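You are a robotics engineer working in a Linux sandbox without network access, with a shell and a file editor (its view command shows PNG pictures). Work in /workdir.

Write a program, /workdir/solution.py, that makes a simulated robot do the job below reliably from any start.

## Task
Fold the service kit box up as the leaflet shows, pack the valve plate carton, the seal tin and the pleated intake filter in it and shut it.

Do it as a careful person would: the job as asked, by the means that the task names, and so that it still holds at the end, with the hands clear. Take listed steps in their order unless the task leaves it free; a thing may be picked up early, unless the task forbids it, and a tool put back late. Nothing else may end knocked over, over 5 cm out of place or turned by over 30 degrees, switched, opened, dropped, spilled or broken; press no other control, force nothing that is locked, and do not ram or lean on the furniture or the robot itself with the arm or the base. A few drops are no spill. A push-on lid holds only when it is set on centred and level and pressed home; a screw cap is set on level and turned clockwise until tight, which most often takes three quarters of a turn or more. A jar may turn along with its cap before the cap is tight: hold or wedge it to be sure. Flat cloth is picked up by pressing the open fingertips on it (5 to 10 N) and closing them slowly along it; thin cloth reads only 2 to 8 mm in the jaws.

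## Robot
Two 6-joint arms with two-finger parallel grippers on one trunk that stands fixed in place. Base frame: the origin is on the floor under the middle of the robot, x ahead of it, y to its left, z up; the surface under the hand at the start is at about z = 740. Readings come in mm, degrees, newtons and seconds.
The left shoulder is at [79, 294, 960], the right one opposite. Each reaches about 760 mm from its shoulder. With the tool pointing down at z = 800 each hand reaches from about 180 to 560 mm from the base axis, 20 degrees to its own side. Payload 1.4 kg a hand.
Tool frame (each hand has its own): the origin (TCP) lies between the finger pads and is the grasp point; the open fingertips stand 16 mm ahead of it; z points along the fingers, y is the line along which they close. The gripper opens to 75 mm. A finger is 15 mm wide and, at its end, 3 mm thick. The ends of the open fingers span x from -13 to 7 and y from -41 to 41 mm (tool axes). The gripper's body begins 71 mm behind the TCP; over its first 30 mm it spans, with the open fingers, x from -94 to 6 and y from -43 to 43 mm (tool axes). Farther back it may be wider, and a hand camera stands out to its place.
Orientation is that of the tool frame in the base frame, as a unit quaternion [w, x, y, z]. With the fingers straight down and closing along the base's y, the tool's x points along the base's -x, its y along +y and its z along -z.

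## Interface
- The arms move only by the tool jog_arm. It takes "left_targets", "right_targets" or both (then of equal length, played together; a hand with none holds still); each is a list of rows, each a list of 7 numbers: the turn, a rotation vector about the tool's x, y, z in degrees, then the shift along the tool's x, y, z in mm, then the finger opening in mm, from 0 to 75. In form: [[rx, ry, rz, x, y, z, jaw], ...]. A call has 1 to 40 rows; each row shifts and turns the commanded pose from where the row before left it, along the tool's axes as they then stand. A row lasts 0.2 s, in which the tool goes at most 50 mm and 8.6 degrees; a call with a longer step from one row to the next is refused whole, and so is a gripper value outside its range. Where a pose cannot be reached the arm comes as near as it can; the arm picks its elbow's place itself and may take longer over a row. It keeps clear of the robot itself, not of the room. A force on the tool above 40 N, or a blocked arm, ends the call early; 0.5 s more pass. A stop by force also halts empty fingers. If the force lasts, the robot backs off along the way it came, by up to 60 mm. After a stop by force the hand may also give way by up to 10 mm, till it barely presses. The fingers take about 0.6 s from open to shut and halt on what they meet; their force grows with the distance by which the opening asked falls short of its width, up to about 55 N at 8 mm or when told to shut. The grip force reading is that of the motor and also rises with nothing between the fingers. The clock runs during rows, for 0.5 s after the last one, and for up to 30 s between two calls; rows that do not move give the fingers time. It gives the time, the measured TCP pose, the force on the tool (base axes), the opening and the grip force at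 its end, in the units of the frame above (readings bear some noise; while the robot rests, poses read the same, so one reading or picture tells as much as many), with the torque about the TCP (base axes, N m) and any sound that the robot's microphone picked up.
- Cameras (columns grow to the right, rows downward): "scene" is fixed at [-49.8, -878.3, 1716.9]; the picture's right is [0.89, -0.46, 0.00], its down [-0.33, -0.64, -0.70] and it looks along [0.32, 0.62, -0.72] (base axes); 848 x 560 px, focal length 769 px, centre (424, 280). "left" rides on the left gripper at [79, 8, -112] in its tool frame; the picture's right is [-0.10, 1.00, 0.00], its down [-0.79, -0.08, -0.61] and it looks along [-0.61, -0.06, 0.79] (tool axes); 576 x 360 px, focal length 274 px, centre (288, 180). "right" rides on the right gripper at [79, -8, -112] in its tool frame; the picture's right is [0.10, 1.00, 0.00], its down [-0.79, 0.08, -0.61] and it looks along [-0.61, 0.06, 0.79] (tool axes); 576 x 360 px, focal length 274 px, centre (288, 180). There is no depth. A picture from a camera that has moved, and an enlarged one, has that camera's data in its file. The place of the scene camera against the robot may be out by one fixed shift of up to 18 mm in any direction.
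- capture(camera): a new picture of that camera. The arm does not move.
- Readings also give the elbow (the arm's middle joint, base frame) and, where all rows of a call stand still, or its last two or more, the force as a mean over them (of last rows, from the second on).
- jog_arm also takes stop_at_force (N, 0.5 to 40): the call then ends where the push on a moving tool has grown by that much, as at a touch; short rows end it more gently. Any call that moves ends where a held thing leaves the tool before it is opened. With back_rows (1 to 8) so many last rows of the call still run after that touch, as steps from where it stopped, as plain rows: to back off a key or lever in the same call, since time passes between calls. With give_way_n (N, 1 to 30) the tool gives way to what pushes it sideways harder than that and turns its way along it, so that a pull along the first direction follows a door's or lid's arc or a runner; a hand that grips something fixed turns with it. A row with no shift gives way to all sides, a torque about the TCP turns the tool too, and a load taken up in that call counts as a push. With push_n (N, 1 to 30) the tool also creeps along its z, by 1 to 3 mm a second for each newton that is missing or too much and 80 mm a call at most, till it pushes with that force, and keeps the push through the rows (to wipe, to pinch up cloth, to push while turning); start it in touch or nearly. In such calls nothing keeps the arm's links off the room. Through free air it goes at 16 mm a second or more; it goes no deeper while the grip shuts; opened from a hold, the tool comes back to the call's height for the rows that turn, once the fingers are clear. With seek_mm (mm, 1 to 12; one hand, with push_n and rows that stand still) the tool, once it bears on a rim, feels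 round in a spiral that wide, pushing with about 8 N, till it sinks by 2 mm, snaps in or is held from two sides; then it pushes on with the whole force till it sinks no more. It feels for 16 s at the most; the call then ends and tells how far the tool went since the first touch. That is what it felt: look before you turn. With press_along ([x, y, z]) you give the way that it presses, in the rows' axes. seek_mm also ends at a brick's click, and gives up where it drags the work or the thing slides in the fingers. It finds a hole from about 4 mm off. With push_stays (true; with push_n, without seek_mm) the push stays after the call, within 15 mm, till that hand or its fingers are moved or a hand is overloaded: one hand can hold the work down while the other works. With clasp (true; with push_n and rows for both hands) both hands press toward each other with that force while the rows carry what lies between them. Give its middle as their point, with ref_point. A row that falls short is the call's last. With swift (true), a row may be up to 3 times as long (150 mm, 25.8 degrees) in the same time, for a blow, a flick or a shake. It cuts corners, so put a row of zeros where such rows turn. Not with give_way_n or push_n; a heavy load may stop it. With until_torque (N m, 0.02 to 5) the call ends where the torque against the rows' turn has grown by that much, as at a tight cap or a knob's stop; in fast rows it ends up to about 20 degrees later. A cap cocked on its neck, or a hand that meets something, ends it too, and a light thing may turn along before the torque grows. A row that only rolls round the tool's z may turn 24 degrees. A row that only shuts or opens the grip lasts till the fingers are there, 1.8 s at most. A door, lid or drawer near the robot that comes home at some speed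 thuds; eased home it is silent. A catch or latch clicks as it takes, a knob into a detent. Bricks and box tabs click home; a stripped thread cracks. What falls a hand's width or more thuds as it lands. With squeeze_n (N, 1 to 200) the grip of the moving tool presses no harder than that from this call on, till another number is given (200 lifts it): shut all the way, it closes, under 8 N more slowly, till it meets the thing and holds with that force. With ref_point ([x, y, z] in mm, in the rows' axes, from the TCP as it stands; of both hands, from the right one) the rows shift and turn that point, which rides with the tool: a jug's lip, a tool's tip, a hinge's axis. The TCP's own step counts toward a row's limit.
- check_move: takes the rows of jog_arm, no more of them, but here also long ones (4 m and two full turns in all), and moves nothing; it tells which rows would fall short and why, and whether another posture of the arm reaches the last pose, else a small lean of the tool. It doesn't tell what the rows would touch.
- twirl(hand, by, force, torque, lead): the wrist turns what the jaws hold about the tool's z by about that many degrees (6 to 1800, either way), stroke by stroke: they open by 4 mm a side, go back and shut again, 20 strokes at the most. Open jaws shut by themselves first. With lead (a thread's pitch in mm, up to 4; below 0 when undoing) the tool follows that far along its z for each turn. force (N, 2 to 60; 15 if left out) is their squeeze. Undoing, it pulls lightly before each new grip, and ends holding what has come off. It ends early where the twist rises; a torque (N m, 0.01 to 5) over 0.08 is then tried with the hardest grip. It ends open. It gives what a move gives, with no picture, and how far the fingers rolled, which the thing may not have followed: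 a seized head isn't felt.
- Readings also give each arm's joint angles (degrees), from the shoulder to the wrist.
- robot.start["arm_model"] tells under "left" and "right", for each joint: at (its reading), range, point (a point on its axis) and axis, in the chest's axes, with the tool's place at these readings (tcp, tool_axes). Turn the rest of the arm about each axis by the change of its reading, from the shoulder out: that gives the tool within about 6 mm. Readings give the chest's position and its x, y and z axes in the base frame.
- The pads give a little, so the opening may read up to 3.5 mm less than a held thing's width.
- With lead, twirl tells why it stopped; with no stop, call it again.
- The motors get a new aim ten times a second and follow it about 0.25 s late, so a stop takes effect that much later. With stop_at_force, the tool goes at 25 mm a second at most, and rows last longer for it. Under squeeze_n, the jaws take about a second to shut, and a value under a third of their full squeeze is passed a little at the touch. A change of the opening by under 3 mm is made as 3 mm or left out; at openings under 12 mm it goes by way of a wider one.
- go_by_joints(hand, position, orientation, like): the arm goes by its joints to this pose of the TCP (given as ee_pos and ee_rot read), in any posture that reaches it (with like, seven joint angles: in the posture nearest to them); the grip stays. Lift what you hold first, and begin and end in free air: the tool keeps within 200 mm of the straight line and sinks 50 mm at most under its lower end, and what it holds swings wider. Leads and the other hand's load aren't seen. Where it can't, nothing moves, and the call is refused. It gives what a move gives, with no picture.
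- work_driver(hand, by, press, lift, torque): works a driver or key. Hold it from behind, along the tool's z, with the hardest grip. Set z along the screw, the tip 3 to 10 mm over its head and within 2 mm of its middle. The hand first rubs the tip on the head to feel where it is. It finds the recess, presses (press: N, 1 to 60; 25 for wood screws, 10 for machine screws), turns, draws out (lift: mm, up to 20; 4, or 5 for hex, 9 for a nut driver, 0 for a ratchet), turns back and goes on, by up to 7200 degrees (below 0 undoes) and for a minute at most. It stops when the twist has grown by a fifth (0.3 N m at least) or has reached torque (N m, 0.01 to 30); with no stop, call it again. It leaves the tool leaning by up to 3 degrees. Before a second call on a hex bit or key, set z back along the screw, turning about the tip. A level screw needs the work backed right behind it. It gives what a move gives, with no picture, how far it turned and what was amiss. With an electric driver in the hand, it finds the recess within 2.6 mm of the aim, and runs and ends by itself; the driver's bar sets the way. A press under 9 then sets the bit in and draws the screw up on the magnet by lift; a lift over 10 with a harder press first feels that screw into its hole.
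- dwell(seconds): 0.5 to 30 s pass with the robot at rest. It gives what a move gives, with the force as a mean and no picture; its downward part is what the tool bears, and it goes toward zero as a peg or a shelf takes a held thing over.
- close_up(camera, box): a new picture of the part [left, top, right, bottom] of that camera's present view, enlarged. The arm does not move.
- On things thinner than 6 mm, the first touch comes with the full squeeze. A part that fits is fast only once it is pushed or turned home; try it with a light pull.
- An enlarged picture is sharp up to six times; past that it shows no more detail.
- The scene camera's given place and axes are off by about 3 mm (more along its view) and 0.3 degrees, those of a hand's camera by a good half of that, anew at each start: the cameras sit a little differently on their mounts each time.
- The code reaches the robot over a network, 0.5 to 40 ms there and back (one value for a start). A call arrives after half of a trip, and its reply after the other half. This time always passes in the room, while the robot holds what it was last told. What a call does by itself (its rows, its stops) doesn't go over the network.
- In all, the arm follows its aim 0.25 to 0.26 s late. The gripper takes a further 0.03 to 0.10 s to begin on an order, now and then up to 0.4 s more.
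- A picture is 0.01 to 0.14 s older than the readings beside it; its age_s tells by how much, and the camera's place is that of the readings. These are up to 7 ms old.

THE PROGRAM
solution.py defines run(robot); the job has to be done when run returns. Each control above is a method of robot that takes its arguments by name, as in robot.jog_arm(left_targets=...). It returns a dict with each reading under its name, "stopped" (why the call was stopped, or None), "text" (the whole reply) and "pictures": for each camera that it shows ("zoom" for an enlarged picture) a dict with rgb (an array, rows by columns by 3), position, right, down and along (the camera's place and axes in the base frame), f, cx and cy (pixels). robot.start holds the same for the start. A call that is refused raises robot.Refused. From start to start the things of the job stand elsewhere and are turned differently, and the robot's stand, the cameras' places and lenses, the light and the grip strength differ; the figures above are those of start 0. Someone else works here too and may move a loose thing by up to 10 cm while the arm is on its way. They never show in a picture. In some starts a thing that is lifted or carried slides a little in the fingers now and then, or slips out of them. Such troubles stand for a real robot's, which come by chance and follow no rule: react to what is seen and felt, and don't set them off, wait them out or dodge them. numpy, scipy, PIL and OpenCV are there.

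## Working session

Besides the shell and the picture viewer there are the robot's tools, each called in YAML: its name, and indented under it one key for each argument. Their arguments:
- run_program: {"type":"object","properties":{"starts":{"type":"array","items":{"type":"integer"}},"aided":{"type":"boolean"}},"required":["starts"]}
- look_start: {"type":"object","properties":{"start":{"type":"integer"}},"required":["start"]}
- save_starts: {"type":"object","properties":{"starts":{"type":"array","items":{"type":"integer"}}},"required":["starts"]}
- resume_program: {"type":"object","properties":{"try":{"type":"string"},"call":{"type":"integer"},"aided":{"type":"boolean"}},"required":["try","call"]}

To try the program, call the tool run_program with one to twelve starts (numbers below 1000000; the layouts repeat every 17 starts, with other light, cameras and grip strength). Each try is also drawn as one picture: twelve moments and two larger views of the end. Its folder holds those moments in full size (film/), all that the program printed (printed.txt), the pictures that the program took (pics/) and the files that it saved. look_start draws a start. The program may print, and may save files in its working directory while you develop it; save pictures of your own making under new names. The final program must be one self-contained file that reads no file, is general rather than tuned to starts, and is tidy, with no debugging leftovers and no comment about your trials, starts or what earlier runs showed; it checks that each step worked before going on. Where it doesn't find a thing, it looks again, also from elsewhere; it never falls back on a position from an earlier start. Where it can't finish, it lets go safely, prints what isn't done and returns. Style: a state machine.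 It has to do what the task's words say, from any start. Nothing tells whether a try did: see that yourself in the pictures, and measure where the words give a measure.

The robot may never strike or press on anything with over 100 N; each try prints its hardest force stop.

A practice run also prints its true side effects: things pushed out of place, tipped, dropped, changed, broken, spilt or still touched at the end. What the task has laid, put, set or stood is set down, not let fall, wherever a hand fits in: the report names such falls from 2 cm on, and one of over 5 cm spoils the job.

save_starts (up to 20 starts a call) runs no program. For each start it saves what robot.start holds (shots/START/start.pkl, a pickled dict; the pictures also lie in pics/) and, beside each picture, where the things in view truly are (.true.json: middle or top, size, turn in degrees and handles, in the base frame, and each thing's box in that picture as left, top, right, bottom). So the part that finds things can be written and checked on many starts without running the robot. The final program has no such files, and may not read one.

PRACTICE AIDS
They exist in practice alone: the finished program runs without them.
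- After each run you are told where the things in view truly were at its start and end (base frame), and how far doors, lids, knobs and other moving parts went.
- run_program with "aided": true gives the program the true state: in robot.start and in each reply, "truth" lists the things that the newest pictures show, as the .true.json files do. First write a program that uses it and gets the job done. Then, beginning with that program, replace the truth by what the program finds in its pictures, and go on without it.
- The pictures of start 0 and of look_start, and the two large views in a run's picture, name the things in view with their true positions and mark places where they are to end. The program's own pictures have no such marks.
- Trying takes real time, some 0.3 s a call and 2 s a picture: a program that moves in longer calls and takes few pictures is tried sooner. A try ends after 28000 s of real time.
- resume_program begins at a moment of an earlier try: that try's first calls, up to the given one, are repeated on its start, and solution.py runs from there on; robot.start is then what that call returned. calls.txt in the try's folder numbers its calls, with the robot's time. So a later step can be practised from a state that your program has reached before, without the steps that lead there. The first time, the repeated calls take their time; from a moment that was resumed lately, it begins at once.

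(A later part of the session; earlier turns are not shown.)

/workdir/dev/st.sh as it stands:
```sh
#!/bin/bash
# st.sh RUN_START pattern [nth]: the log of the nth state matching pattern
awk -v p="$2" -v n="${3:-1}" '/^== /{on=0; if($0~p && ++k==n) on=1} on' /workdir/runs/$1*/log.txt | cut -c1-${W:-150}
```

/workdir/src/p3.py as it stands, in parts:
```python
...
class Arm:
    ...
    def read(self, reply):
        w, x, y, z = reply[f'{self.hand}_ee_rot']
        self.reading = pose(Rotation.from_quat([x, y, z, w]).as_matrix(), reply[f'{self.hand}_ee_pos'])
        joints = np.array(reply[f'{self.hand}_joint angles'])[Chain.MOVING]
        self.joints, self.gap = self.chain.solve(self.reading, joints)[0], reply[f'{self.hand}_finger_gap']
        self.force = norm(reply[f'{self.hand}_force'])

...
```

run_program:
  starts: [130,131,132,133,134,135,136,137,138,139]
  aided: true

```text
start 130: the program ran to its end; ended at 993 s after 568 calls; force stops 0; side effects: none; picture: runs/118_start130/film.png
truly, at the start (base frame, mm): service kit box middle [397.0, -147.0, 741.0], turned -31.0 degrees; valve plate carton middle [313.0, -492.0, 749.0], turned -112.0 degrees; service kit box inside top [398.0, -145.0, 743.0], turned -31.0 degrees; seal tin middle [488.0, 253.0, 750.0], turned -161.0 degrees; pleated intake filter middle [261.0, 148.0, 751.0], turned -36.0 degrees; service kit box front wall middle [348.0, -229.0, 741.0], turned to -0.0 degrees (shut 90.0, open 0.0); service kit box wall top middle [334.0, -253.0, 741.0], turned to -0.0 degrees (shut 90.0, open 0.0); service kit box inner wall middle [321.0, -276.0, 741.0], turned to 0.0 degrees (shut 90.0, open 0.0); service kit box right front ear middle [442.0, -287.0, 741.0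], turned to -0.0 degrees (shut 90.0, open 0.0); service kit box right side middle [492.0, -203.0, 741.0], turned to 0.0 degrees (shut 90.0, open 0.0); service kit box left back ear middle [351.0, -8.0, 741.0], turned to 0.0 degrees (shut 90.0, open 0.0); service kit box left front ear middle [253.0, -174.0, 741.0], turned to -0.0 degrees (shut 90.0, open 0.0); service kit box left side middle [302.0, -90.0, 741.0], turned to 0.0 degrees (shut 90.0, open 0.0); service kit box left lid wing middle [408.0, 67.0, 741.0], turned to 0.0 degrees (shut 90.0, open 0.0); service kit box back wall middle [446.0, -64.0, 741.0], turned to -0.0 degrees (shut 90.0, open 0.0); service kit box right back ear middle [541.0, -121.0, 741.0], turned to 0.0 degrees (shut 90.0, open 0.0)
truly, at the end (base frame, mm): service kit box middle [388.0, 33.0, 741.0], turned 3.0 degrees; valve plate carton middle [355.0, 32.0, 752.0], turned 93.0 degrees; service kit box inside top [388.0, 35.0, 743.0], turned 3.0 degrees; seal tin middle [421.0, 73.0, 753.0], turned 106.0 degrees; pleated intake filter middle [427.0, 2.0, 754.0], turned -94.0 degrees; service kit box left back ear middle [324.0, 98.0, 766.0], turned to 89.5 degrees (shut 90.0, open 0.0); service kit box back wall middle [384.0, 105.0, 766.0], turned to 87.9 degrees (shut 90.0, open 0.0); service kit box right back ear middle [444.0, 105.0, 766.0], turned to 89.4 degrees (shut 90.0, open 0.0); service kit box lid middle [388.0, 40.0, 789.0], turned to 92.4 degrees (shut 90.0, open 0.0); service kit box left lid wing middle [309.0, 32.0, 771.0], turned to 98.3 degrees (shut 90.0, open 0.0); service kit box wall top middle [392.0, -35.0, 790.0], turned to 89.3 degrees (shut 90.0, open 0.0); service kit box left side middle [302.0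, 28.0, 766.0], turned to 89.2 degrees (shut 90.0, open 0.0); service kit box front wall middle [393.0, -39.0, 766.0], turned to 89.4 degrees (shut 90.0, open 0.0); service kit box inner wall middle [392.0, -32.0, 766.0], turned to 89.8 degrees (shut 90.0, open 0.0); service kit box lid flap middle [392.0, -27.0, 769.0], turned to 87.4 degrees (shut 90.0, open 0.0); service kit box right lid wing middle [467.0, 42.0, 771.0], turned to 99.2 degrees (shut 90.0, open 0.0)
truly, parts that move: service kit box front wall turns from 90 (shut) to 0 (open) degrees: -0 at the start, -0 to 92.4 on the way, 89.4 at the end; service kit box wall top turns from 90 (shut) to 0 (open) degrees: -0 at the start, -0 to 110.3 on the way, 89.3 at the end; service kit box inner wall turns from 90 (shut) to 0 (open) degrees: 0 at the start, 0 to 109.3 on the way, 89.8 at the end; service kit box right front ear turns from 90 (shut) to 0 (open) degrees: -0 at the start, -3.9 to 137.2 on the way, 89.6 at the end; service kit box right side turns from 90 (shut) to 0 (open) degrees: 0 at the start, 0 to 136.4 on the way, 89.2 at the end; service kit box left back ear turns from 90 (shut) to 0 (open) degrees: 0 at the start, -7.1 to 154.7 on the way, 89.5 at the end; service kit box left front ear turns from 90 (shut) to 0 (open) degrees: -0 at the start, -7.2 to 137.9 on the way, 89.6 at the end; service kit box left side turns from 90 (shut) to 0 (open) degrees: 0 at the start, 0 to 138 on the way, 89.2 at the end
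end: calls 568 clock 993.0 states 29

start 131: the program ran to its end; ended at 937 s after 553 calls; force stops 3, the hardest at 40 N; side effects: none; picture: runs/118_start131/film.png
truly, at the start (base frame, mm): service kit box middle [389.0, 83.0, 741.0], turned 180.0 degrees; valve plate carton middle [466.0, -392.0, 749.0], turned -173.0 degrees; service kit box inside top [389.0, 81.0, 743.0], turned 180.0 degrees; seal tin middle [345.0, 322.0, 750.0], turned 12.0 degrees; pleated intake filter middle [435.0, 335.0, 751.0], turned 116.0 degrees; service kit box right back ear middle [279.0, -12.0, 741.0], turned to 0.0 degrees (shut 90.0, open 0.0); service kit box right front ear middle [279.0, 181.0, 741.0], turned to -0.0 degrees (shut 90.0, open 0.0); service kit box right lid wing middle [288.0, -106.0, 741.0], turned to 0.0 degrees (shut 90.0, open 0.0); service kit box inner wall middle [390.0, 233.0, 741.0], turned to 0.0 degrees (shut 90.0, open 0.0); service kit box wall top middle [390.0, 206.0, 741.0], turned to -0.0 degrees (shut 90.0, open 0.0); service kit box front wall middle [390.0, 178.0, 741.0], turned to -0.0 degrees (shut 90.0, open 0.0); service kit box right side middle [279.0, 83.0, 741.0], turned to 0.0 degrees (shut 90.0, open 0.0); service kit box back wall middle [389.0, -13.0, 741.0], turned to -0.0 degrees (shut 90.0, open 0.0); service kit box lid middle [389.0, -104.0, 741.0], turned to -0.0 degrees (shut 90.0, open 0.0); service kit box left front ear middle [500.0, 180.0, 741.0], turned to -0.0 degrees (shut 90.0, open 0.0); service kit box lid flap middle [388.0, -190.0, 741.0], turned to 0.0 degrees (shut 90.0, open 0.0)
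truly, at the end (base frame, mm): service kit box middle [396.0, -33.0, 741.0], turned 177.0 degrees; service kit box inside top [396.0, -35.0, 743.0], turned 177.0 degrees; service kit box back wall middle [392.0, -105.0, 766.0], turned to 89.7 degrees (shut 90.0, open 0.0); service kit box right lid wing middle [316.0, -33.0, 768.0], turned to 99.3 degrees (shut 90.0, open 0.0); service kit box lid middle [395.0, -38.0, 786.0], turned to 93.2 degrees (shut 90.0, open 0.0); service kit box right side middle [309.0, -29.0, 766.0], turned to 89.5 degrees (shut 90.0, open 0.0); service kit box wall top middle [399.0, 35.0, 790.0], turned to 87.8 degrees (shut 90.0, open 0.0); service kit box front wall middle [399.0, 39.0, 766.0], turned to 89.4 degrees (shut 90.0, open 0.0); service kit box inner wall middle [399.0, 31.0, 766.0], turned to 91.3 degrees (shut 90.0, open 0.0); service kit box lid flap middle [398.0, 28.0, 763.0], turned to 86.9 degrees (shut 90.0, open 0.0); service kit box left side middle [482.0, -37.0, 766.0], turned to 89.5 degrees (shut 90.0, open 0.0)
truly, parts that move: service kit box right back ear turns from 90 (shut) to 0 (open) degrees: 0 at the start, -8.4 to 155.4 on the way, 89.6 at the end; service kit box right front ear turns from 90 (shut) to 0 (open) degrees: -0 at the start, -8.4 to 137.8 on the way, 89.6 at the end; service kit box right lid wing turns from 90 (shut) to 0 (open) degrees: 0 at the start, 0 to 172 on the way, 99.3 at the end; service kit box inner wall turns from 90 (shut) to 0 (open) degrees: 0 at the start, 0 to 109.2 on the way, 91.3 at the end; service kit box wall top turns from 90 (shut) to 0 (open) degrees: -0 at the start, -0 to 113.1 on the way, 87.8 at the end; service kit box front wall turns from 90 (shut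) to 0 (open) degrees: -0 at the start, -0 to 91.8 on the way, 89.4 at the end; service kit box right side turns from 90 (shut) to 0 (open) degrees: 0 at the start, 0 to 138.6 on the way, 89.5 at the end; service kit box back wall turns from 90 (shut) to 0 (open) degrees: -0 at the start, -1.1 to 90.6 on the way, 89.7 at the end
end: calls 553 clock 936.6 states 28

start 132: the program ran to its end; ended at 1009 s after 588 calls; force stops 0; side effects: none; picture: runs/118_start132/film.png
truly, at the start (base frame, mm): service kit box middle [315.0, -67.0, 741.0], turned -6.0 degrees; valve plate carton middle [510.0, -363.0, 749.0], turned -6.0 degrees; service kit box inside top [315.0, -66.0, 743.0], turned -6.0 degrees; seal tin middle [539.0, 183.0, 750.0], turned -40.0 degrees; pleated intake filter middle [357.0, 286.0, 751.0], turned 142.0 degrees; service kit box lid flap middle [345.0, 203.0, 741.0], turned to 0.0 degrees (shut 90.0, open 0.0); service kit box front wall middle [305.0, -163.0, 741.0], turned to -0.0 degrees (shut 90.0, open 0.0); service kit box wall top middle [302.0, -190.0, 741.0], turned to -0.0 degrees (shut 90.0, open 0.0); service kit box right front ear middle [414.0, -176.0, 741.0], turned to -0.0 degrees (shut 90.0, open 0.0); service kit box lid middle [336.0, 118.0, 741.0], turned to 0.0 degrees (shut 90.0, open 0.0); service kit box inner wall middle [299.0, -217.0, 741.0], turned to 0.0 degrees (shut 90.0, open 0.0); service kit box right lid wing middle [435.0, 110.0, 741.0], turned to 0.0 degrees (shut 90.0, open 0.0); service kit box right side middle [425.0, -79.0, 741.0], turned to 0.0 degrees (shut 90.0, open 0.0); service kit box left lid wing middle [236.0, 132.0, 741.0], turned to 0.0 degrees (shut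 90.0, open 0.0); service kit box back wall middle [326.0, 28.0, 741.0], turned to -0.0 degrees (shut 90.0, open 0.0); service kit box left front ear middle [195.0, -152.0, 741.0], turned to -0.0 degrees (shut 90.0, open 0.0)
truly, at the end (base frame, mm): service kit box middle [395.0, 24.0, 741.0], turned 3.0 degrees; valve plate carton middle [361.0, 20.0, 752.0], turned 92.0 degrees; seal tin middle [427.0, 58.0, 753.0], turned -123.0 degrees; pleated intake filter middle [431.0, -5.0, 754.0], turned 107.0 degrees; service kit box left back ear middle [332.0, 90.0, 766.0], turned to 89.5 degrees (shut 90.0, open 0.0); service kit box back wall middle [392.0, 96.0, 766.0], turned to 89.0 degrees (shut 90.0, open 0.0); service kit box lid middle [395.0, 30.0, 789.0], turned to 91.1 degrees (shut 90.0, open 0.0); service kit box left lid wing middle [315.0, 23.0, 771.0], turned to 97.1 degrees (shut 90.0, open 0.0); service kit box wall top middle [398.0, -44.0, 790.0], turned to 82.8 degrees (shut 90.0, open 0.0); service kit box left side middle [308.0, 20.0, 766.0], turned to 89.1 degrees (shut 90.0, open 0.0); service kit box front wall middle [399.0, -48.0, 766.0], turned to 89.4 degrees (shut 90.0, open 0.0); service kit box inner wall middle [398.0, -40.0, 767.0], turned to 96.3 degrees (shut 90.0, open 0.0); service kit box lid flap middle [398.0, -37.0, 770.0], turned to 88.8 degrees (shut 90.0, open 0.0); service kit box right lid wing middle [474.0, 31.0, 771.0], turned to 98.3 degrees (shut 90.0, open 0.0); service kit box right side middle [482.0, 28.0, 766.0], turned to 89.1 degrees (shut 90.0, open 0.0)
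truly, parts that move: service kit box lid flap turns from 90 (shut) to 0 (open) degrees: 0 at the start, 0 to 108.5 on the way, 88.8 at the end; service kit box front wall turns from 90 (shut) to 0 (open) degrees: -0 at the start, -0 to 92.3 on the way, 89.4 at the end; service kit box wall top turns from 90 (shut) to 0 (open) degrees: -0 at the start, -0 to 110.9 on the way, 82.8 at the end; service kit box right front ear turns from 90 (shut) to 0 (open) degrees: -0 at the start, -4.6 to 137.3 on the way, 89.6 at the end; service kit box lid turns from 90 (shut) to 0 (open) degrees: 0 at the start, -0.5 to 91.1 on the way, 91.1 at the end; service kit box inner wall turns from 90 (shut) to 0 (open) degrees: 0 at the start, 0 to 110.5 on the way, 96.3 at the end; service kit box right lid wing turns from 90 (shut) to 0 (open) degrees: 0 at the start, 0 to 172 on the way, 98.3 at the end; service kit box right side turns from 90 (shut) to 0 (open) degrees: 0 at the start, 0 to 136.8 on the way, 89.1 at the end
drag side+ left failed: the box is not to be seen
end: calls 588 clock 1008.8 states 29

start 133: the program ran to its end; ended at 903 s after 531 calls; force stops 1, the hardest at 40 N; side effects: none; picture: runs/118_start133/film.png
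truly, at the start (base frame, mm): service kit box middle [420.0, -27.0, 741.0], turned -153.0 degrees; valve plate carton middle [523.0, -523.0, 749.0], turned -40.0 degrees; service kit box inside top [421.0, -28.0, 743.0], turned -153.0 degrees; seal tin middle [357.0, 250.0, 750.0], turned -17.0 degrees; pleated intake filter middle [434.0, 339.0, 751.0], turned 108.0 degrees; service kit box inner wall middle [353.0, 108.0, 741.0], turned to 0.0 degrees (shut 90.0, open 0.0); service kit box wall top middle [365.0, 84.0, 741.0], turned to -0.0 degrees (shut 90.0, open 0.0); service kit box front wall middle [377.0, 59.0, 741.0], turned to -0.0 degrees (shut 90.0, open 0.0); service kit box right back ear middle [364.0, -161.0, 741.0], turned to 0.0 degrees (shut 90.0, open 0.0); service kit box right front ear middle [278.0, 11.0, 741.0], turned to -0.0 degrees (shut 90.0, open 0.0); service kit box right side middle [321.0, -76.0, 741.0], turned to 0.0 degrees (shut 90.0, open 0.0); service kit box left front ear middle [475.0, 110.0, 741.0], turned to -0.0 degrees (shut 90.0, open 0.0); service kit box right lid wing middle [415.0, -241.0, 741.0], turned to 0.0 degrees (shut 90.0, open 0.0); service kit box back wall middle [463.0, -112.0, 741.0], turned to -0.0 degrees (shut 90.0, open 0.0); service kit box lid middle [503.0, -193.0, 741.0], turned to -0.0 degrees (shut 90.0, open 0.0); service kit box left side middle [519.0, 23.0, 741.0], turned to 0.0 degrees (shut 90.0, open 0.0)
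truly, at the end (base frame, mm): service kit box middle [402.0, -24.0, 741.0], turned -180.0 degrees; service kit box inside top [402.0, -25.0, 743.0], turned -180.0 degrees; service kit box right back ear middle [343.0, -92.0, 766.0], turned to 89.4 degrees (shut 90.0, open 0.0); service kit box back wall middle [403.0, -96.0, 766.0], turned to 87.6 degrees (shut 90.0, open 0.0); service kit box right lid wing middle [324.0, -29.0, 768.0], turned to 100.7 degrees (shut 90.0, open 0.0); service kit box wall top middle [402.0, 45.0, 790.0], turned to 88.9 degrees (shut 90.0, open 0.0); service kit box lid middle [402.0, -31.0, 786.0], turned to 95.3 degrees (shut 90.0, open 0.0); service kit box right side middle [316.0, -24.0, 766.0], turned to 89.7 degrees (shut 90.0, open 0.0); service kit box front wall middle [402.0, 48.0, 766.0], turned to 89.4 degrees (shut 90.0, open 0.0); service kit box inner wall middle [402.0, 41.0, 766.0], turned to 90.6 degrees (shut 90.0, open 0.0); service kit box lid flap middle [402.0, 37.0, 763.0], turned to 84.0 degrees (shut 90.0, open 0.0); service kit box left side middle [489.0, -23.0, 766.0], turned to 89.7 degrees (shut 90.0, open 0.0)
truly, parts that move: service kit box inner wall turns from 90 (shut) to 0 (open) degrees: 0 at the start, 0 to 109.1 on the way, 90.6 at the end; service kit box wall top turns from 90 (shut) to 0 (open) degrees: -0 at the start, -0 to 112 on the way, 88.9 at the end; service kit box front wall turns from 90 (shut) to 0 (open) degrees: -0 at the start, -0 to 91.5 on the way, 89.4 at the end; service kit box right back ear turns from 90 (shut) to 0 (open) degrees: 0 at the start, -7.8 to 155.4 on the way, 89.4 at the end; service kit box right front ear turns from 90 (shut) to 0 (open) degrees: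 -0 at the start, -7.8 to 138 on the way, 89.6 at the end; service kit box right side turns from 90 (shut) to 0 (open) degrees: 0 at the start, 0 to 138.3 on the way, 89.7 at the end; service kit box left front ear turns from 90 (shut) to 0 (open) degrees: -0 at the start, -2.1 to 137.7 on the way, 89.6 at the end; service kit box right lid wing turns from 90 (shut) to 0 (open) degrees: 0 at the start, 0 to 172 on the way, 100.7 at the end
end: calls 531 clock 903.1 states 27

start 134: the program ran to its end; ended at 894 s after 530 calls; force stops 0; side effects: none; picture: runs/118_start134/film.png
truly, at the start (base frame, mm): service kit box middle [455.0, 34.0, 741.0], turned 154.0 degrees; valve plate carton middle [340.0, -411.0, 749.0], turned -173.0 degrees; service kit box inside top [455.0, 33.0, 743.0], turned 154.0 degrees; seal tin middle [301.0, 337.0, 750.0], turned -147.0 degrees; pleated intake filter middle [536.0, 376.0, 751.0], turned -46.0 degrees; service kit box right lid wing middle [283.0, -93.0, 741.0], turned to 0.0 degrees (shut 90.0, open 0.0); service kit box right front ear middle [398.0, 170.0, 741.0], turned to -0.0 degrees (shut 90.0, open 0.0); service kit box right back ear middle [314.0, -4.0, 741.0], turned to 0.0 degrees (shut 90.0, open 0.0); service kit box lid middle [375.0, -134.0, 741.0], turned to 0.0 degrees (shut 90.0, open 0.0); service kit box lid flap middle [337.0, -211.0, 741.0], turned to 0.0 degrees (shut 90.0, open 0.0); service kit box right side middle [355.0, 82.0, 741.0], turned to 0.0 degrees (shut 90.0, open 0.0); service kit box back wall middle [414.0, -52.0, 741.0], turned to -0.0 degrees (shut 90.0, open 0.0); service kit box wall top middle [509.0, 145.0, 741.0], turned to -0.0 degrees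 (shut 90.0, open 0.0); service kit box front wall middle [497.0, 120.0, 741.0], turned to -0.0 degrees (shut 90.0, open 0.0); service kit box inner wall middle [520.0, 169.0, 741.0], turned to 0.0 degrees (shut 90.0, open 0.0); service kit box left lid wing middle [464.0, -180.0, 741.0], turned to 0.0 degrees (shut 90.0, open 0.0)
truly, at the end (base frame, mm): service kit box middle [406.0, -4.0, 741.0], turned -178.0 degrees; service kit box right back ear middle [348.0, -74.0, 766.0], turned to 89.4 degrees (shut 90.0, open 0.0); service kit box back wall middle [408.0, -76.0, 766.0], turned to 87.3 degrees (shut 90.0, open 0.0); service kit box right lid wing middle [327.0, -11.0, 773.0], turned to 98.4 degrees (shut 90.0, open 0.0); service kit box wall top middle [403.0, 65.0, 790.0], turned to 90.2 degrees (shut 90.0, open 0.0); service kit box lid middle [406.0, -11.0, 791.0], turned to 91.6 degrees (shut 90.0, open 0.0); service kit box right side middle [319.0, -7.0, 766.0], turned to 89.3 degrees (shut 90.0, open 0.0); service kit box front wall middle [403.0, 68.0, 766.0], turned to 89.4 degrees (shut 90.0, open 0.0); service kit box lid flap middle [403.0, 56.0, 772.0], turned to 87.9 degrees (shut 90.0, open 0.0); service kit box left side middle [492.0, 0.0, 766.0], turned to 89.3 degrees (shut 90.0, open 0.0)
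truly, parts that move: service kit box right lid wing turns from 90 (shut) to 0 (open) degrees: 0 at the start, 0 to 172 on the way, 98.4 at the end; service kit box right front ear turns from 90 (shut) to 0 (open) degrees: -0 at the start, -8.5 to 137.5 on the way, 89.6 at the end; service kit box right back ear turns from 90 (shut) to 0 (open) degrees: 0 at the start, -8.5 to 154.6 on the way, 89.4 at the end; service kit box lid turns from 90 (shut) to 0 (open) degrees: 0 at the start, -0.5 to 91.6 on the way, 91.6 at the end; service kit box lid flap turns from 90 (shut) to 0 (open) degrees: 0 at the start, 0 to 109.2 on the way, 87.9 at the end; service kit box right side turns from 90 (shut) to 0 (open) degrees: 0 at the start, 0 to 138.6 on the way, 89.3 at the end; service kit box back wall turns from 90 (shut) to 0 (open) degrees: -0 at the start, -1.8 to 90.5 on the way, 87.3 at the end; service kit box wall top turns from 90 (shut) to 0 (open) degrees: -0 at the start, -0 to 112 on the way, 90.2 at the end
end: calls 530 clock 894.4 states 27

start 135: the program ran to its end; ended at 915 s after 545 calls; force stops 0; side effects: none; picture: runs/118_start135/film.png
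truly, at the start (base frame, mm): service kit box middle [459.0, -34.0, 741.0], turned -178.0 degrees; valve plate carton middle [540.0, -422.0, 749.0], turned 66.0 degrees; service kit box inside top [459.0, -36.0, 743.0], turned -178.0 degrees; seal tin middle [525.0, 221.0, 750.0], turned 13.0 degrees; pleated intake filter middle [608.0, 147.0, 751.0], turned 64.0 degrees; service kit box right back ear middle [353.0, -134.0, 741.0], turned to 0.0 degrees (shut 90.0, open 0.0); service kit box right side middle [348.0, -39.0, 741.0], turned to 0.0 degrees (shut 90.0, open 0.0); service kit box right lid wing middle [367.0, -227.0, 741.0], turned to 0.0 degrees (shut 90.0, open 0.0); service kit box back wall middle [463.0, -130.0, 741.0], turned to -0.0 degrees (shut 90.0, open 0.0); service kit box lid middle [467.0, -220.0, 741.0], turned to -0.0 degrees (shut 90.0, open 0.0); service kit box right front ear middle [344.0, 58.0, 741.0], turned to -0.0 degrees (shut 90.0, open 0.0); service kit box lid flap middle [471.0, -306.0, 741.0], turned to 0.0 degrees (shut 90.0, open 0.0); service kit box front wall middle [455.0, 62.0, 741.0], turned to -0.0 degrees (shut 90.0, open 0.0); service kit box wall top middle [454.0, 89.0, 741.0], turned to -0.0 degrees (shut 90.0, open 0.0); service kit box left back ear middle [573.0, -124.0, 741.0], turned to 0.0 degrees (shut 90.0, open 0.0); service kit box left lid wing middle [567.0, -219.0, 741.0], turned to 0.0 degrees (shut 90.0, open 0.0)
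truly, at the end (base frame, mm): service kit box middle [394.0, -24.0, 741.0], turned 178.0 degrees; service kit box inside top [394.0, -25.0, 743.0], turned 178.0 degrees; service kit box back wall middle [391.0, -96.0, 766.0], turned to 89.1 degrees (shut 90.0, open 0.0); service kit box wall top middle [396.0, 45.0, 790.0], turned to 83.4 degrees (shut 90.0, open 0.0); service kit box front wall middle [396.0, 48.0, 766.0], turned to 89.4 degrees (shut 90.0, open 0.0); service kit box inner wall middle [396.0, 41.0, 767.0], turned to 95.7 degrees (shut 90.0, open 0.0); service kit box right lid wing middle [315.0, -24.0, 768.0], turned to 99.4 degrees (shut 90.0, open 0.0); service kit box lid middle [393.0, -29.0, 786.0], turned to 93.8 degrees (shut 90.0, open 0.0); service kit box right side middle [307.0, -20.0, 766.0], turned to 89.6 degrees (shut 90.0, open 0.0); service kit box lid flap middle [396.0, 37.0, 763.0], turned to 86.1 degrees (shut 90.0, open 0.0); service kit box left side middle [480.0, -27.0, 766.0], turned to 89.6 degrees (shut 90.0, open 0.0)
truly, parts that move: service kit box right back ear turns from 90 (shut) to 0 (open) degrees: 0 at the start, -8.2 to 155.1 on the way, 89.5 at the end; service kit box right side turns from 90 (shut) to 0 (open) degrees: 0 at the start, 0 to 138.5 on the way, 89.6 at the end; service kit box right lid wing turns from 90 (shut) to 0 (open) degrees: 0 at the start, 0 to 172 on the way, 99.4 at the end; service kit box back wall turns from 90 (shut) to 0 (open) degrees: -0 at the start, -1.8 to 90.6 on the way, 89.1 at the end; service kit box lid turns from 90 (shut) to 0 (open) degrees: -0 at the start, -0.6 to 93.8 on the way, 93.8 at the end; service kit box right front ear turns from 90 (shut) to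 0 (open) degrees: -0 at the start, -8.2 to 138.4 on the way, 89.6 at the end; service kit box lid flap turns from 90 (shut) to 0 (open) degrees: 0 at the start, 0 to 114.2 on the way, 86.1 at the end; service kit box front wall turns from 90 (shut) to 0 (open) degrees: -0 at the start, -0 to 92.1 on the way, 89.4 at the end
end: calls 545 clock 914.5 states 27

start 136: the program ran to its end; ended at 929 s after 540 calls; force stops 1, the hardest at 40 N; side effects: none; picture: runs/118_start136/film.png
truly, at the start (base frame, mm): service kit box middle [354.0, 42.0, 741.0], turned 173.0 degrees; valve plate carton middle [424.0, -407.0, 749.0], turned 165.0 degrees; service kit box inside top [354.0, 40.0, 743.0], turned 173.0 degrees; seal tin middle [265.0, 310.0, 750.0], turned -135.0 degrees; pleated intake filter middle [465.0, 257.0, 751.0], turned -92.0 degrees; service kit box inner wall middle [373.0, 191.0, 741.0], turned to 0.0 degrees (shut 90.0, open 0.0); service kit box wall top middle [369.0, 164.0, 741.0], turned to -0.0 degrees (shut 90.0, open 0.0); service kit box front wall middle [366.0, 137.0, 741.0], turned to -0.0 degrees (shut 90.0, open 0.0); service kit box left front ear middle [476.0, 124.0, 741.0], turned to -0.0 degrees (shut 90.0, open 0.0); service kit box right front ear middle [256.0, 152.0, 741.0], turned to -0.0 degrees (shut 90.0, open 0.0); service kit box right lid wing middle [230.0, -133.0, 741.0], turned to 0.0 degrees (shut 90.0, open 0.0); service kit box right back ear middle [232.0, -39.0, 741.0], turned to 0.0 degrees (shut 90.0, open 0.0); service kit box lid middle [330.0, -143.0, 741.0], turned to -0.0 degrees (shut 90.0, open 0.0); service kit box back wall middle [342.0, -53.0, 741.0], turned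 to -0.0 degrees (shut 90.0, open 0.0); service kit box lid flap middle [319.0, -228.0, 741.0], turned to 0.0 degrees (shut 90.0, open 0.0); service kit box right side middle [244.0, 56.0, 741.0], turned to 0.0 degrees (shut 90.0, open 0.0)
truly, at the end (base frame, mm): service kit box middle [397.0, -22.0, 741.0], turned 176.0 degrees; service kit box right back ear middle [332.0, -86.0, 766.0], turned to 89.4 degrees (shut 90.0, open 0.0); service kit box back wall middle [392.0, -94.0, 766.0], turned to 87.3 degrees (shut 90.0, open 0.0); service kit box wall top middle [402.0, 47.0, 790.0], turned to 89.6 degrees (shut 90.0, open 0.0); service kit box lid middle [396.0, -29.0, 790.0], turned to 92.1 degrees (shut 90.0, open 0.0); service kit box right lid wing middle [318.0, -20.0, 772.0], turned to 99.2 degrees (shut 90.0, open 0.0); service kit box front wall middle [402.0, 50.0, 766.0], turned to 89.4 degrees (shut 90.0, open 0.0); service kit box right side middle [310.0, -15.0, 766.0], turned to 89.2 degrees (shut 90.0, open 0.0); service kit box inner wall middle [402.0, 43.0, 766.0], turned to 89.5 degrees (shut 90.0, open 0.0); service kit box lid flap middle [401.0, 38.0, 771.0], turned to 87.4 degrees (shut 90.0, open 0.0); service kit box left side middle [484.0, -28.0, 766.0], turned to 89.2 degrees (shut 90.0, open 0.0)
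truly, parts that move: service kit box inner wall turns from 90 (shut) to 0 (open) degrees: 0 at the start, 0 to 108.6 on the way, 89.5 at the end; service kit box wall top turns from 90 (shut) to 0 (open) degrees: -0 at the start, -0 to 111.9 on the way, 89.6 at the end; service kit box front wall turns from 90 (shut) to 0 (open) degrees: -0 at the start, -0 to 92.2 on the way, 89.4 at the end; service kit box left front ear turns from 90 (shut) to 0 (open) degrees: -0 at the start, -1.2 to 137.4 on the way, 89.6 at the end; service kit box right front ear turns from 90 (shut) to 0 (open) degrees: -0 at the start, -7.7 to 137.8 on the way, 89.6 at the end; service kit box right lid wing turns from 90 (shut) to 0 (open) degrees: 0 at the start, 0 to 172 on the way, 99.2 at the end; service kit box right back ear turns from 90 (shut) to 0 (open) degrees: 0 at the start, -7.6 to 154.8 on the way, 89.4 at the end; service kit box lid turns from 90 (shut) to 0 (open) degrees: -0 at the start, -0.5 to 92.1 on the way, 92.1 at the end
move_aside filter failed: stopped in row 1 (left hand): the force on the tool passed its limit at 40 N (the readings are from after the stop); the commanded pose is now the measured one
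end: calls 540 clock 929.4 states 27

start 137: the program ran to its end; ended at 1019 s after 597 calls; force stops 0; side effects: none; picture: runs/118_start137/film.png
truly, at the start (base frame, mm): service kit box middle [353.0, -59.0, 741.0], turned 165.0 degrees; valve plate carton middle [449.0, -418.0, 749.0], turned 100.0 degrees; service kit box inside top [353.0, -61.0, 743.0], turned 165.0 degrees; seal tin middle [325.0, 203.0, 750.0], turned -12.0 degrees; pleated intake filter middle [482.0, 158.0, 751.0], turned -19.0 degrees; service kit box right front ear middle [272.0, 63.0, 741.0], turned to -0.0 degrees (shut 90.0, open 0.0); service kit box wall top middle [385.0, 59.0, 741.0], turned to -0.0 degrees (shut 90.0, open 0.0); service kit box front wall middle [378.0, 33.0, 741.0], turned to -0.0 degrees (shut 90.0, open 0.0); service kit box inner wall middle [392.0, 85.0, 741.0], turned to 0.0 degrees (shut 90.0, open 0.0); service kit box right side middle [246.0, -31.0, 741.0], turned to 0.0 degrees (shut 90.0, open 0.0); service kit box back wall middle [328.0, -152.0, 741.0], turned to -0.0 degrees (shut 90.0, open 0.0); service kit box lid middle [304.0, -239.0, 741.0], turned to -0.0 degrees (shut 90.0, open 0.0); service kit box right back ear middle [221.0, -123.0, 741.0], turned to 0.0 degrees (shut 90.0, open 0.0); service kit box right lid wing middle [207.0, -216.0, 741.0], turned to 0.0 degrees (shut 90.0, open 0.0); service kit box left front ear middle [485.0, 6.0, 741.0], turned to -0.0 degrees (shut 90.0, open 0.0); service kit box left back ear middle [435.0, -180.0, 741.0], turned to 0.0 degrees (shut 90.0, open 0.0)
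truly, at the end (base frame, mm): service kit box middle [392.0, -16.0, 741.0], turned 177.0 degrees; service kit box right back ear middle [329.0, -81.0, 766.0], turned to 89.4 degrees (shut 90.0, open 0.0); service kit box back wall middle [388.0, -88.0, 766.0], turned to 87.4 degrees (shut 90.0, open 0.0); service kit box lid middle [392.0, -23.0, 789.0], turned to 92.8 degrees (shut 90.0, open 0.0); service kit box right lid wing middle [314.0, -15.0, 771.0], turned to 101.3 degrees (shut 90.0, open 0.0); service kit box wall top middle [396.0, 53.0, 790.0], turned to 84.4 degrees (shut 90.0, open 0.0); service kit box right side middle [306.0, -11.0, 766.0], turned to 89.2 degrees (shut 90.0, open 0.0); service kit box front wall middle [397.0, 56.0, 766.0], turned to 89.4 degrees (shut 90.0, open 0.0); service kit box inner wall middle [396.0, 49.0, 767.0], turned to 94.7 degrees (shut 90.0, open 0.0); service kit box lid flap middle [396.0, 44.0, 769.0], turned to 86.8 degrees (shut 90.0, open 0.0); box leaflet middle [654.0, -155.0, 873.0], turned -91.0 degrees; service kit box left side middle [479.0, -21.0, 766.0], turned to 89.2 degrees (shut 90.0, open 0.0)
truly, parts that move: service kit box right front ear turns from 90 (shut) to 0 (open) degrees: -0 at the start, -9.3 to 137.8 on the way, 90.1 at the end; service kit box wall top turns from 90 (shut) to 0 (open) degrees: -0 at the start, -0 to 109.6 on the way, 84.4 at the end; service kit box front wall turns from 90 (shut) to 0 (open) degrees: -0 at the start, -0 to 91.9 on the way, 89.4 at the end; service kit box inner wall turns from 90 (shut) to 0 (open) degrees: 0 at the start, 0 to 110.5 on the way, 94.7 at the end; service kit box right side turns from 90 (shut) to 0 (open) degrees: 0 at the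 start, 0 to 139 on the way, 89.2 at the end; service kit box back wall turns from 90 (shut) to 0 (open) degrees: -0 at the start, -0.9 to 90.5 on the way, 87.4 at the end; service kit box lid turns from 90 (shut) to 0 (open) degrees: -0 at the start, -0.6 to 92.8 on the way, 92.8 at the end; service kit box right back ear turns from 90 (shut) to 0 (open) degrees: 0 at the start, -9.3 to 154.7 on the way, 89.4 at the end
end: calls 597 clock 1018.9 states 29

start 138: the program ran to its end; ended at 1022 s after 576 calls; force stops 0; side effects: none; picture: runs/118_start138/film.png
truly, at the start (base frame, mm): service kit box middle [328.0, 17.0, 741.0], turned -162.0 degrees; valve plate carton middle [322.0, -381.0, 749.0], turned 70.0 degrees; service kit box inside top [328.0, 15.0, 743.0], turned -162.0 degrees; seal tin middle [227.0, 267.0, 750.0], turned 28.0 degrees; pleated intake filter middle [412.0, 248.0, 751.0], turned 58.0 degrees; service kit box back wall middle [357.0, -74.0, 741.0], turned to -0.0 degrees (shut 90.0, open 0.0); service kit box inner wall middle [282.0, 160.0, 741.0], turned to 0.0 degrees (shut 90.0, open 0.0); service kit box right back ear middle [252.0, -108.0, 741.0], turned to 0.0 degrees (shut 90.0, open 0.0); service kit box wall top middle [290.0, 134.0, 741.0], turned to -0.0 degrees (shut 90.0, open 0.0); service kit box lid middle [385.0, -160.0, 741.0], turned to -0.0 degrees (shut 90.0, open 0.0); service kit box left front ear middle [403.0, 144.0, 741.0], turned to -0.0 degrees (shut 90.0, open 0.0); service kit box front wall middle [298.0, 108.0, 741.0], turned to -0.0 degrees (shut 90.0, open 0.0); service kit box right lid wing middle [291.0, -194.0, 741.0], turned to 0.0 degrees (shut 90.0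, open 0.0); service kit box right side middle [222.0, -17.0, 741.0], turned to 0.0 degrees (shut 90.0, open 0.0); service kit box left back ear middle [462.0, -40.0, 741.0], turned to 0.0 degrees (shut 90.0, open 0.0); service kit box left lid wing middle [481.0, -132.0, 741.0], turned to 0.0 degrees (shut 90.0, open 0.0)
truly, at the end (base frame, mm): service kit box inside top [396.0, -24.0, 743.0], turned 177.0 degrees; service kit box back wall middle [393.0, -94.0, 766.0], turned to 88.3 degrees (shut 90.0, open 0.0); service kit box wall top middle [399.0, 47.0, 790.0], turned to 89.3 degrees (shut 90.0, open 0.0); service kit box lid middle [396.0, -28.0, 786.0], turned to 94.5 degrees (shut 90.0, open 0.0); service kit box right lid wing middle [316.0, -23.0, 768.0], turned to 97.5 degrees (shut 90.0, open 0.0); service kit box front wall middle [399.0, 50.0, 766.0], turned to 89.4 degrees (shut 90.0, open 0.0); service kit box right side middle [309.0, -18.0, 766.0], turned to 89.6 degrees (shut 90.0, open 0.0); service kit box inner wall middle [399.0, 43.0, 766.0], turned to 89.8 degrees (shut 90.0, open 0.0); service kit box lid flap middle [399.0, 39.0, 763.0], turned to 85.3 degrees (shut 90.0, open 0.0); service kit box left side middle [482.0, -26.0, 766.0], turned to 89.6 degrees (shut 90.0, open 0.0)
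truly, parts that move: service kit box back wall turns from 90 (shut) to 0 (open) degrees: -0 at the start, -1.1 to 90.5 on the way, 88.3 at the end; service kit box inner wall turns from 90 (shut) to 0 (open) degrees: 0 at the start, 0 to 107 on the way, 89.8 at the end; service kit box right back ear turns from 90 (shut) to 0 (open) degrees: 0 at the start, -7.3 to 154.8 on the way, 89.5 at the end; service kit box wall top turns from 90 (shut) to 0 (open) degrees: -0 at the start, -0 to 111.4 on the way, 89.3 at the end; service kit box lid turns from 90 (shut) to 0 (open) degrees: -0 at the start, -0.4 to 94.5 on the way, 94.5 at the end; service kit box left front ear turns from 90 (shut) to 0 (open) degrees: -0 at the start, -4.2 to 137.1 on the way, 89.6 at the end; service kit box front wall turns from 90 (shut) to 0 (open) degrees: -0 at the start, -0 to 91.5 on the way, 89.4 at the end; service kit box right lid wing turns from 90 (shut) to 0 (open) degrees: 0 at the start, 0 to 171.3 on the way, 97.5 at the end
end: calls 576 clock 1021.6 states 30

start 139: the program ran to its end; ended at 924 s after 549 calls; force stops 0; side effects: none; picture: runs/118_start139/film.png
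truly, at the start (base frame, mm): service kit box middle [418.0, 14.0, 741.0], turned -178.0 degrees; valve plate carton middle [609.0, -255.0, 749.0], turned -49.0 degrees; service kit box inside top [418.0, 12.0, 743.0], turned -178.0 degrees; seal tin middle [483.0, 266.0, 750.0], turned 86.0 degrees; pleated intake filter middle [422.0, 343.0, 751.0], turned 15.0 degrees; service kit box right back ear middle [311.0, -84.0, 741.0], turned to 0.0 degrees (shut 90.0, open 0.0); service kit box inner wall middle [414.0, 164.0, 741.0], turned to 0.0 degrees (shut 90.0, open 0.0); service kit box right lid wing middle [323.0, -178.0, 741.0], turned to 0.0 degrees (shut 90.0, open 0.0); service kit box wall top middle [415.0, 137.0, 741.0], turned to -0.0 degrees (shut 90.0, open 0.0); service kit box back wall middle [421.0, -82.0, 741.0], turned to -0.0 degrees (shut 90.0, open 0.0); service kit box right side middle [308.0, 11.0, 741.0], turned to 0.0 degrees (shut 90.0, open 0.0); service kit box front wall middle [416.0, 110.0, 741.0], turned to -0.0 degrees (shut 90.0, open 0.0); service kit box lid middle [423.0, -172.0, 741.0], turned to -0.0 degrees (shut 90.0, open 0.0); service kit box right front ear middle [305.0, 108.0, 741.0], turned to -0.0 degrees (shut 90.0, open 0.0); service kit box left front ear middle [526.0, 114.0, 741.0], turned to -0.0 degrees (shut 90.0, open 0.0); service kit box lid flap middle [426.0, -258.0, 741.0], turned to 0.0 degrees (shut 90.0, open 0.0)
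truly, at the end (base frame, mm): service kit box middle [405.0, -22.0, 741.0], turned 179.0 degrees; service kit box inside top [405.0, -24.0, 743.0], turned 179.0 degrees; service kit box right back ear middle [344.0, -90.0, 766.0], turned to 89.5 degrees (shut 90.0, open 0.0); service kit box back wall middle [404.0, -95.0, 766.0], turned to 87.6 degrees (shut 90.0, open 0.0); service kit box wall top middle [406.0, 46.0, 790.0], turned to 87.9 degrees (shut 90.0, open 0.0); service kit box right lid wing middle [326.0, -26.0, 768.0], turned to 99.9 degrees (shut 90.0, open 0.0); service kit box lid middle [405.0, -29.0, 786.0], turned to 95.2 degrees (shut 90.0, open 0.0); service kit box front wall middle [406.0, 50.0, 766.0], turned to 89.4 degrees (shut 90.0, open 0.0); service kit box right side middle [318.0, -21.0, 766.0], turned to 89.7 degrees (shut 90.0, open 0.0); service kit box inner wall middle [406.0, 42.0, 766.0], turned to 91.2 degrees (shut 90.0, open 0.0); service kit box lid flap middle [406.0, 38.0, 763.0], turned to 84.4 degrees (shut 90.0, open 0.0); service kit box left side middle [492.0, -24.0, 766.0], turned to 89.7 degrees (shut 90.0, open 0.0)
truly, parts that move: service kit box right back ear turns from 90 (shut) to 0 (open) degrees: 0 at the start, -7.8 to 154.7 on the way, 89.5 at the end; service kit box inner wall turns from 90 (shut) to 0 (open) degrees: 0 at the start, 0 to 104.5 on the way, 91.2 at the end; service kit box right lid wing turns from 90 (shut) to 0 (open) degrees: 0 at the start, 0 to 172 on the way, 99.9 at the end; service kit box wall top turns from 90 (shut) to 0 (open) degrees: -0 at the start, -0 to 112 on the way, 87.9 at the end; service kit box back wall turns from 90 (shut) to 0 (open) degrees: -0 at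 the start, -1.2 to 90.5 on the way, 87.6 at the end; service kit box right side turns from 90 (shut) to 0 (open) degrees: 0 at the start, 0 to 138.3 on the way, 89.7 at the end; service kit box front wall turns from 90 (shut) to 0 (open) degrees: -0 at the start, -0 to 91.6 on the way, 89.4 at the end; service kit box lid turns from 90 (shut) to 0 (open) degrees: -0 at the start, -0.4 to 95.3 on the way, 95.2 at the end
end: calls 549 clock 923.8 states 28
```

```bash
cd /workdir; for s in 130 131 132 133 134 135 136 137 138 139; do echo "== $s"; python - <<EOF
import re
t=open('runs/118_start$s/log.txt').read()
for k in ('box','carton','tin','filter'):
    m=re.findall(r' '+k+r'=([-0-9,]+)',t); print(k,m[-1],end='  ')
print()
for l in t.split('\n'):
    if ('TEXT' in l and 'click' not in l) or 'TROUBLE' in l or 'FAILED' in l: print('   ',l[:170])
EOF
done
```

```text
== 130
box 389,33,742,3  carton 355,32,752,1  tin 421,73,753,0  filter 427,3,754,1  
      look 30 r FAILED 0/0 box4,-5,-0
      TEXT 288 stopped in row 2 (right hand): the held thing left the tool
      look 475 r FAILED 0/0 box6,-2,0 inner=90(98)
      look 477 r FAILED 0/0 box6,-2,0 inner=90(98)
      look 496 l FAILED 13/0 box5,-1,0 inner=90(98)
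      look 518 r FAILED 0/0 box5,-1,0 top=87(81) inner=90(98)
      look 520 r FAILED 0/0 box5,-1,0 top=87(81) inner=90(98)
== 131
box 396,-33,742,178  carton 356,-37,752,0  tin 428,-64,753,0  filter 432,-2,754,0  
      TEXT 291 stopped in row 1 (right hand): the force on the tool passed its limit at 40 N 
      TEXT 292 stopped in row 9 (right hand): the force on the tool passed its limit at 40 N 
      TEXT 293 stopped in row 9 (right hand): the force on the tool passed its limit at 40 N 
      look 454 r FAILED 0/26 box-1,2,1 inner=90(97)
      look 456 r FAILED 0/6 box-1,2,1 inner=90(97)
      look 500 l FAILED 0/0 box-1,2,1 top=88(82) inner=90(97)
      look 502 l FAILED 0/0 box-1,2,1 top=88(82) inner=90(97)
== 132
box 395,25,742,3  carton 361,20,752,1  tin 427,58,753,0  filter 431,-5,754,0  
      look 9 l FAILED 1/8 box1,2,0
      look 11 l FAILED 2/1 box1,2,0
      look 98 l FAILED 60/79 box0,7,2
      look 100 l FAILED 52/54 box0,7,2
    TROUBLE 100 the box is not to be seen
      TEXT 296 stopped in row 2 (right hand): the held thing left the tool
      look 488 r FAILED 0/0 box-1,10,1 inner=90(98)
      look 490 r FAILED 0/0 box-1,10,1 inner=90(98)
      look 511 l FAILED 7/15 box-2,10,1 inner=90(98)
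      look 513 l FAILED 0/8 box-2,10,1 inner=90(98)
      look 536 l FAILED 0/40 box20,-3,4
== 133
box 402,-24,741,180  carton 368,-30,754,2  tin 436,-54,753,0  filter 438,9,754,1  
      TEXT 267 stopped in row 1 (right hand): the force on the tool passed its limit at 40 N 
      look 435 r FAILED 0/0 box-6,-4,-1 inner=90(97)
      look 437 r FAILED 0/0 box-6,-4,-1 inner=90(97)
      look 478 l FAILED 0/0 box-5,-5,-1 inner=90(97)
      look 480 l FAILED 0/0 box-5,-5,-1 inner=90(97)
== 134
box 405,-2,743,183  carton 371,-11,753,1  tin 441,-33,753,0  filter 437,30,754,0  
      look 430 r FAILED 0/0 box-5,-20,-3 inner=90(97)
      look 432 r FAILED 0/18 box-5,-20,-3 inner=90(97)
      look 476 l FAILED 0/0 box-5,-23,-3 top=89(82) inner=90(97)
      look 478 l FAILED 0/0 box-5,-23,-3 top=89(82) inner=90(97)
== 135
box 393,-24,741,178  carton 361,-22,752,0  tin 427,-54,753,0  filter 432,5,754,0  
      look 6 l FAILED 3/110 box-59,34,178
      look 451 r FAILED 0/0 box4,2,0
      look 453 r FAILED 0/18 box4,2,0
      look 477 l FAILED 0/0 box5,2,0
      look 498 l FAILED 0/0 box5,1,-0
      look 500 l FAILED 0/0 box5,1,-0
== 136
box 396,-22,741,176  carton 362,-22,752,1  tin 428,-53,753,0  filter 432,2,754,0  
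      TEXT 22 stopped in row 1 (left hand): the force on the tool passed its limit at 40 N 
    TROUBLE 22 stopped in row 1 (left hand): the force on the tool passed its limit at 40 N (the readings are from after the stop); the commanded pose is now the measured one
      look 442 r FAILED 0/16 box-4,-5,-1
      look 444 r FAILED 0/0 box-4,-5,-1
      look 490 l FAILED 0/0 box-2,-5,-1
== 137
box 392,-15,741,177  carton 357,-18,752,1  tin 426,-49,753,0  filter 431,13,754,1  
      TEXT 305 stopped in row 7 (left hand): the held thing left the tool
      look 505 r FAILED 0/0 box3,-19,-3
      look 507 r FAILED 0/0 box3,-19,-3
      look 547 l FAILED 0/4 box5,-21,-4 top=91(83)
      look 549 l FAILED 0/0 box5,-21,-4 top=91(83)
== 138
box 395,-22,743,178  carton 360,-25,752,0  tin 428,-52,753,0  filter 432,9,754,0  
      look 12 r FAILED 0/0 box-9,-2,-0
      look 473 r FAILED 0/12 box-3,-10,3 inner=90(98)
      look 495 l FAILED 0/0 box-9,-4,-0 inner=90(98)
      look 509 l FAILED 0/0 box-8,-4,-0 inner=90(98)
== 139
box 405,-22,741,179  carton 371,-24,752,0  tin 439,-48,753,0  filter 442,8,754,0  
      look 9 r FAILED 2/0 box-8,-3,-1
      look 11 r FAILED 0/0 box-8,-3,-1
      TEXT 144 left hand out of reach, : row 3 (row 3: the arm would meet the other arm; short by 6.0 mm and 1.0 degrees)
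      TEXT 269 stopped in row 7 (left hand): the held thing left the tool
      look 455 r FAILED 3/10 box-11,-3,-1 inner=90(97)
      look 457 r FAILED 0/0 box-11,-3,-1 inner=90(97)
      look 480 l FAILED 0/0 box-11,-3,-1 inner=90(97)
      look 501 l FAILED 4/5 box-10,-4,-1 inner=90(97)
      look 503 l FAILED 0/0 box-10,-4,-1 inner=90(97)
```

```bash
cd /workdir; W=190 dev/st.sh 118_start136 move_aside | head -40; echo; W=190 dev/st.sh 118_start132 drag | head -40; cat runs/118_start136/printed.txt | head
```

```text
== 6 t=4 move_aside filter items [('carton', '418,-413,165'), ('tin', '268,305,0'), ('filter', '467,249,0')]
 7 park:1058 r[7,424,171] e[1,1,1] g75 |
 8 sight:1337 l[-61,-222,79] e[-3,-1,-2] g75 |
  look 9 l 68/0 box2,-4,-1
 10 sight:1337 l[-72,-228,47] e[-4,-2,-0] g75 |
  look 11 l 61/0 box1,-4,-1
 12 pick:1364 l[-72,-227,38] e[-2,-1,3] g75 |
 14 pick:1366 l[-81,-227,8] e[-2,1,4] g75 |
 15 pick:1367 grip l[-85,-226,9] e[-6,1,5] g45 |
 16 pick:1371 l[-72,-225,63] e[-4,1,-0] g45 | filter=452,258,805,0
 17 set_down:1382 l[-75,-255,24] e[1,1,-1] g45 | filter=460,286,767,1
 20 set_down:1384 l[-78,-255,16] e[-1,0,4] g45 | filter=462,286,758,1
 21 set_down:1385 l[-75,-255,8] e[2,0,6] f[0,0,-3] g45 | filter=460,286,751,0
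  TEXT 22 stopped in row 1 (left hand): the force on the tool passed its limit at 40 N 
 22 set_down:1389 grip l[-75,-255,3] e[0,0,0] g56 |
TROUBLE 22 stopped in row 1 (left hand): the force on the tool passed its limit at 40 N (the readings are from after the stop); the commanded pose is now the measured one
 23 withdraw:1291 l[-74,-257,3] e[1,-2,0] g75 |
 24 park:1058 l[111,-330,170] e[-1,0,0] g75 |
 26 survey:1117 l[127,-174,247] e[0,3,-3] g75 r[62,279,250] e[0,0,0] g75 |
 29 survey:1117 l[20,-190,249] e[-2,1,-1] g75 r[-42,265,249] e[0,1,-1] g75 |
  look 31 l 247/0 box2,-4,-1
  look 31 r 248/0 box2,-4,-1
  look 31 l 130/0 box2,-4,-1
  look 31 r 141/0 box2,-4,-1

== 95 t=176 drag side+ left
 96 park:1058 r[7,-318,172] e[3,1,2] g75 |
 97 drag:1589 l[94,36,81] e[3,1,6] g50 |
  look 98 l FAILED 60/79 box0,7,2
 99 drag:1589 l[94,34,168] e[4,-1,3] g50 |
  look 100 l FAILED 52/54 box0,7,2
TROUBLE 100 the box is not to be seen
 101 withdraw:1291 l[91,36,166] e[1,1,1] g70 |
 102 park:1058 l[-64,436,170] e[0,-2,-0] g73 |
 103 survey:1117 l[-85,284,252] e[1,-1,2] g73 r[-44,-170,252] e[-1,3,2] g75 |
 106 survey:1117 l[18,295,247] e[-2,0,-3] g73 r[60,-163,247] e[-1,1,-3] g75 |
  look 108 l 194/0 box0,6,1
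  look 108 r 177/0 box2,7,1
  look 108 l 112/0 box2,7,1
  look 108 r 111/0 box2,6,1
move_aside filter failed: stopped in row 1 (left hand): the force on the tool passed its limit at 40 N (the readings are from after the stop); the commanded pose is now the measured one
end: calls 540 clock 929.4 states 27
```

```bash
cd /workdir; grep -n "look" runs/118_start132/log.txt | sed -n 10,32p | cut -c1-150; ls runs/118_start132/pics | head -40 | tr '\n' ' '; cat dev/it.py | head -30; ls dev
```

```text
30:  look 29 l 68/0 box0,2,1
44:  look 46 r 52/7 box1,3,1
63:  look 67 l 106/1 box-3,4,1 side+=14(14)
68:  look 73 r 109/0 box-1,5,1
77:  look 83 r 98/0 box-1,6,2 side+=38(36)
89:  look 95 r 90/0 box0,7,2 side+=82(81)
93:  look 98 l FAILED 60/79 box0,7,2
95:  look 100 l FAILED 52/54 box0,7,2
101:  look 108 l 194/0 box0,6,1
102:  look 108 r 177/0 box2,7,1
103:  look 108 l 112/0 box2,7,1
104:  look 108 r 111/0 box2,6,1
108:  look 111 r 182/0 box1,7,2
114:  look 117 r 174/0 box0,11,2
118:  look 120 l 100/0 box-2,10,2
137:  look 138 r 131/1 box-1,10,2 side-=14(13)
142:  look 145 l 107/0 box-2,9,2 side-=14(13)
152:  look 155 l 102/0 box-1,8,2 side-=40(39)
167:  look 170 l 118/0 box-1,8,2 side-=82(82)
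172:  look 174 r 156/0 box-1,9,2
177:  look 179 l 137/0 box-1,9,1
186:  look 187 l 131/0 box0,9,1
197:  look 197 l 175/0 box0,9,1
000_left.json 000_left.png 000_right.json 000_right.png 000_scene.json 000_scene.png 002_left.json 002_left.png 003_right.json 003_right.png 005_left.json 005_left.png 006_right.json 006_right.png 010_left.json 010_left.png 013_left.json 013_left.png 033_left.json 033_left.png 036_left.json 036_left.png 057_right.json 057_right.png 082_left.json 082_left.png 089_right.json 089_right.png 101_right.json 101_right.png 115_right.json 115_right.png 119_left.json 119_left.png 121_left.json 121_left.png 126_left.json 126_left.png 127_right.json 127_right.png import json,numpy as np,sys,cv2
from PIL import Image
src=open('/workdir/src/p1.py').read()+open('/workdir/src/p2.py').read()
src=src.replace("            if fits and alone","            print(name,place.round(),size,'alone',round(alone,2),fits,'thing',thing[inside].mean().round(2),'cue',cue[inside].mean().round(2),'amber',self.amber[self.item_mask(name, place)].mean().round(3)); M.append(inside)\n            if fits and alone")
src=src.replace("                continue\n            alone","                print('  skip',place.round(),size,margin.round(),self.open[inside].mean().round(2)); M.append(inside); continue\n            alone")
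g={'M':[]};exec(src,g); out=[]
for a in sys.argv[1:]:
    r,n,name=a.split(':'); f=f'/workdir/runs/{r}/pics/{n}.json'
    h=f.split('_')[-1][:-5]; j=json.load(open(f)); j['rgb']=np.array(Image.open(f[:-4]+'png').convert('RGB'))
    g['M'].clear(); p=g['Picture'](h,j); print(f); s=p.sightings(name); im=j['rgb'].copy()
    for m in g['M']: cv2.drawContours(im,cv2.findContours(m.astype('u1'),0,1)[0],-1,(255,255,0),1)
    cv2.drawContours(im,cv2.findContours((~p.past_stand()).astype('u1'),0,1)[0],-1,(255,0,0),1); out.append(im)
if len(out)%2: out.append(0*im)
Image.fromarray(np.vstack([np.hstack(out[i:i+2]) for i in range(0,len(out),2)])).save('/tmp/c.png')
__pycache__
card.py
clr.py
core.py
cov.py
dbg.py
dry.py
ed.py
ft.py
ft2.py
it.py
jl.py
job.py
lay.py
lg.py
lib.py
lt.py
lv.py
off.py
reg.py
rig.py
ring.py
st.sh
sv.py
t1.py
t2.py
t3.py
t4.py
t5.py
tail.py
vt.py
```

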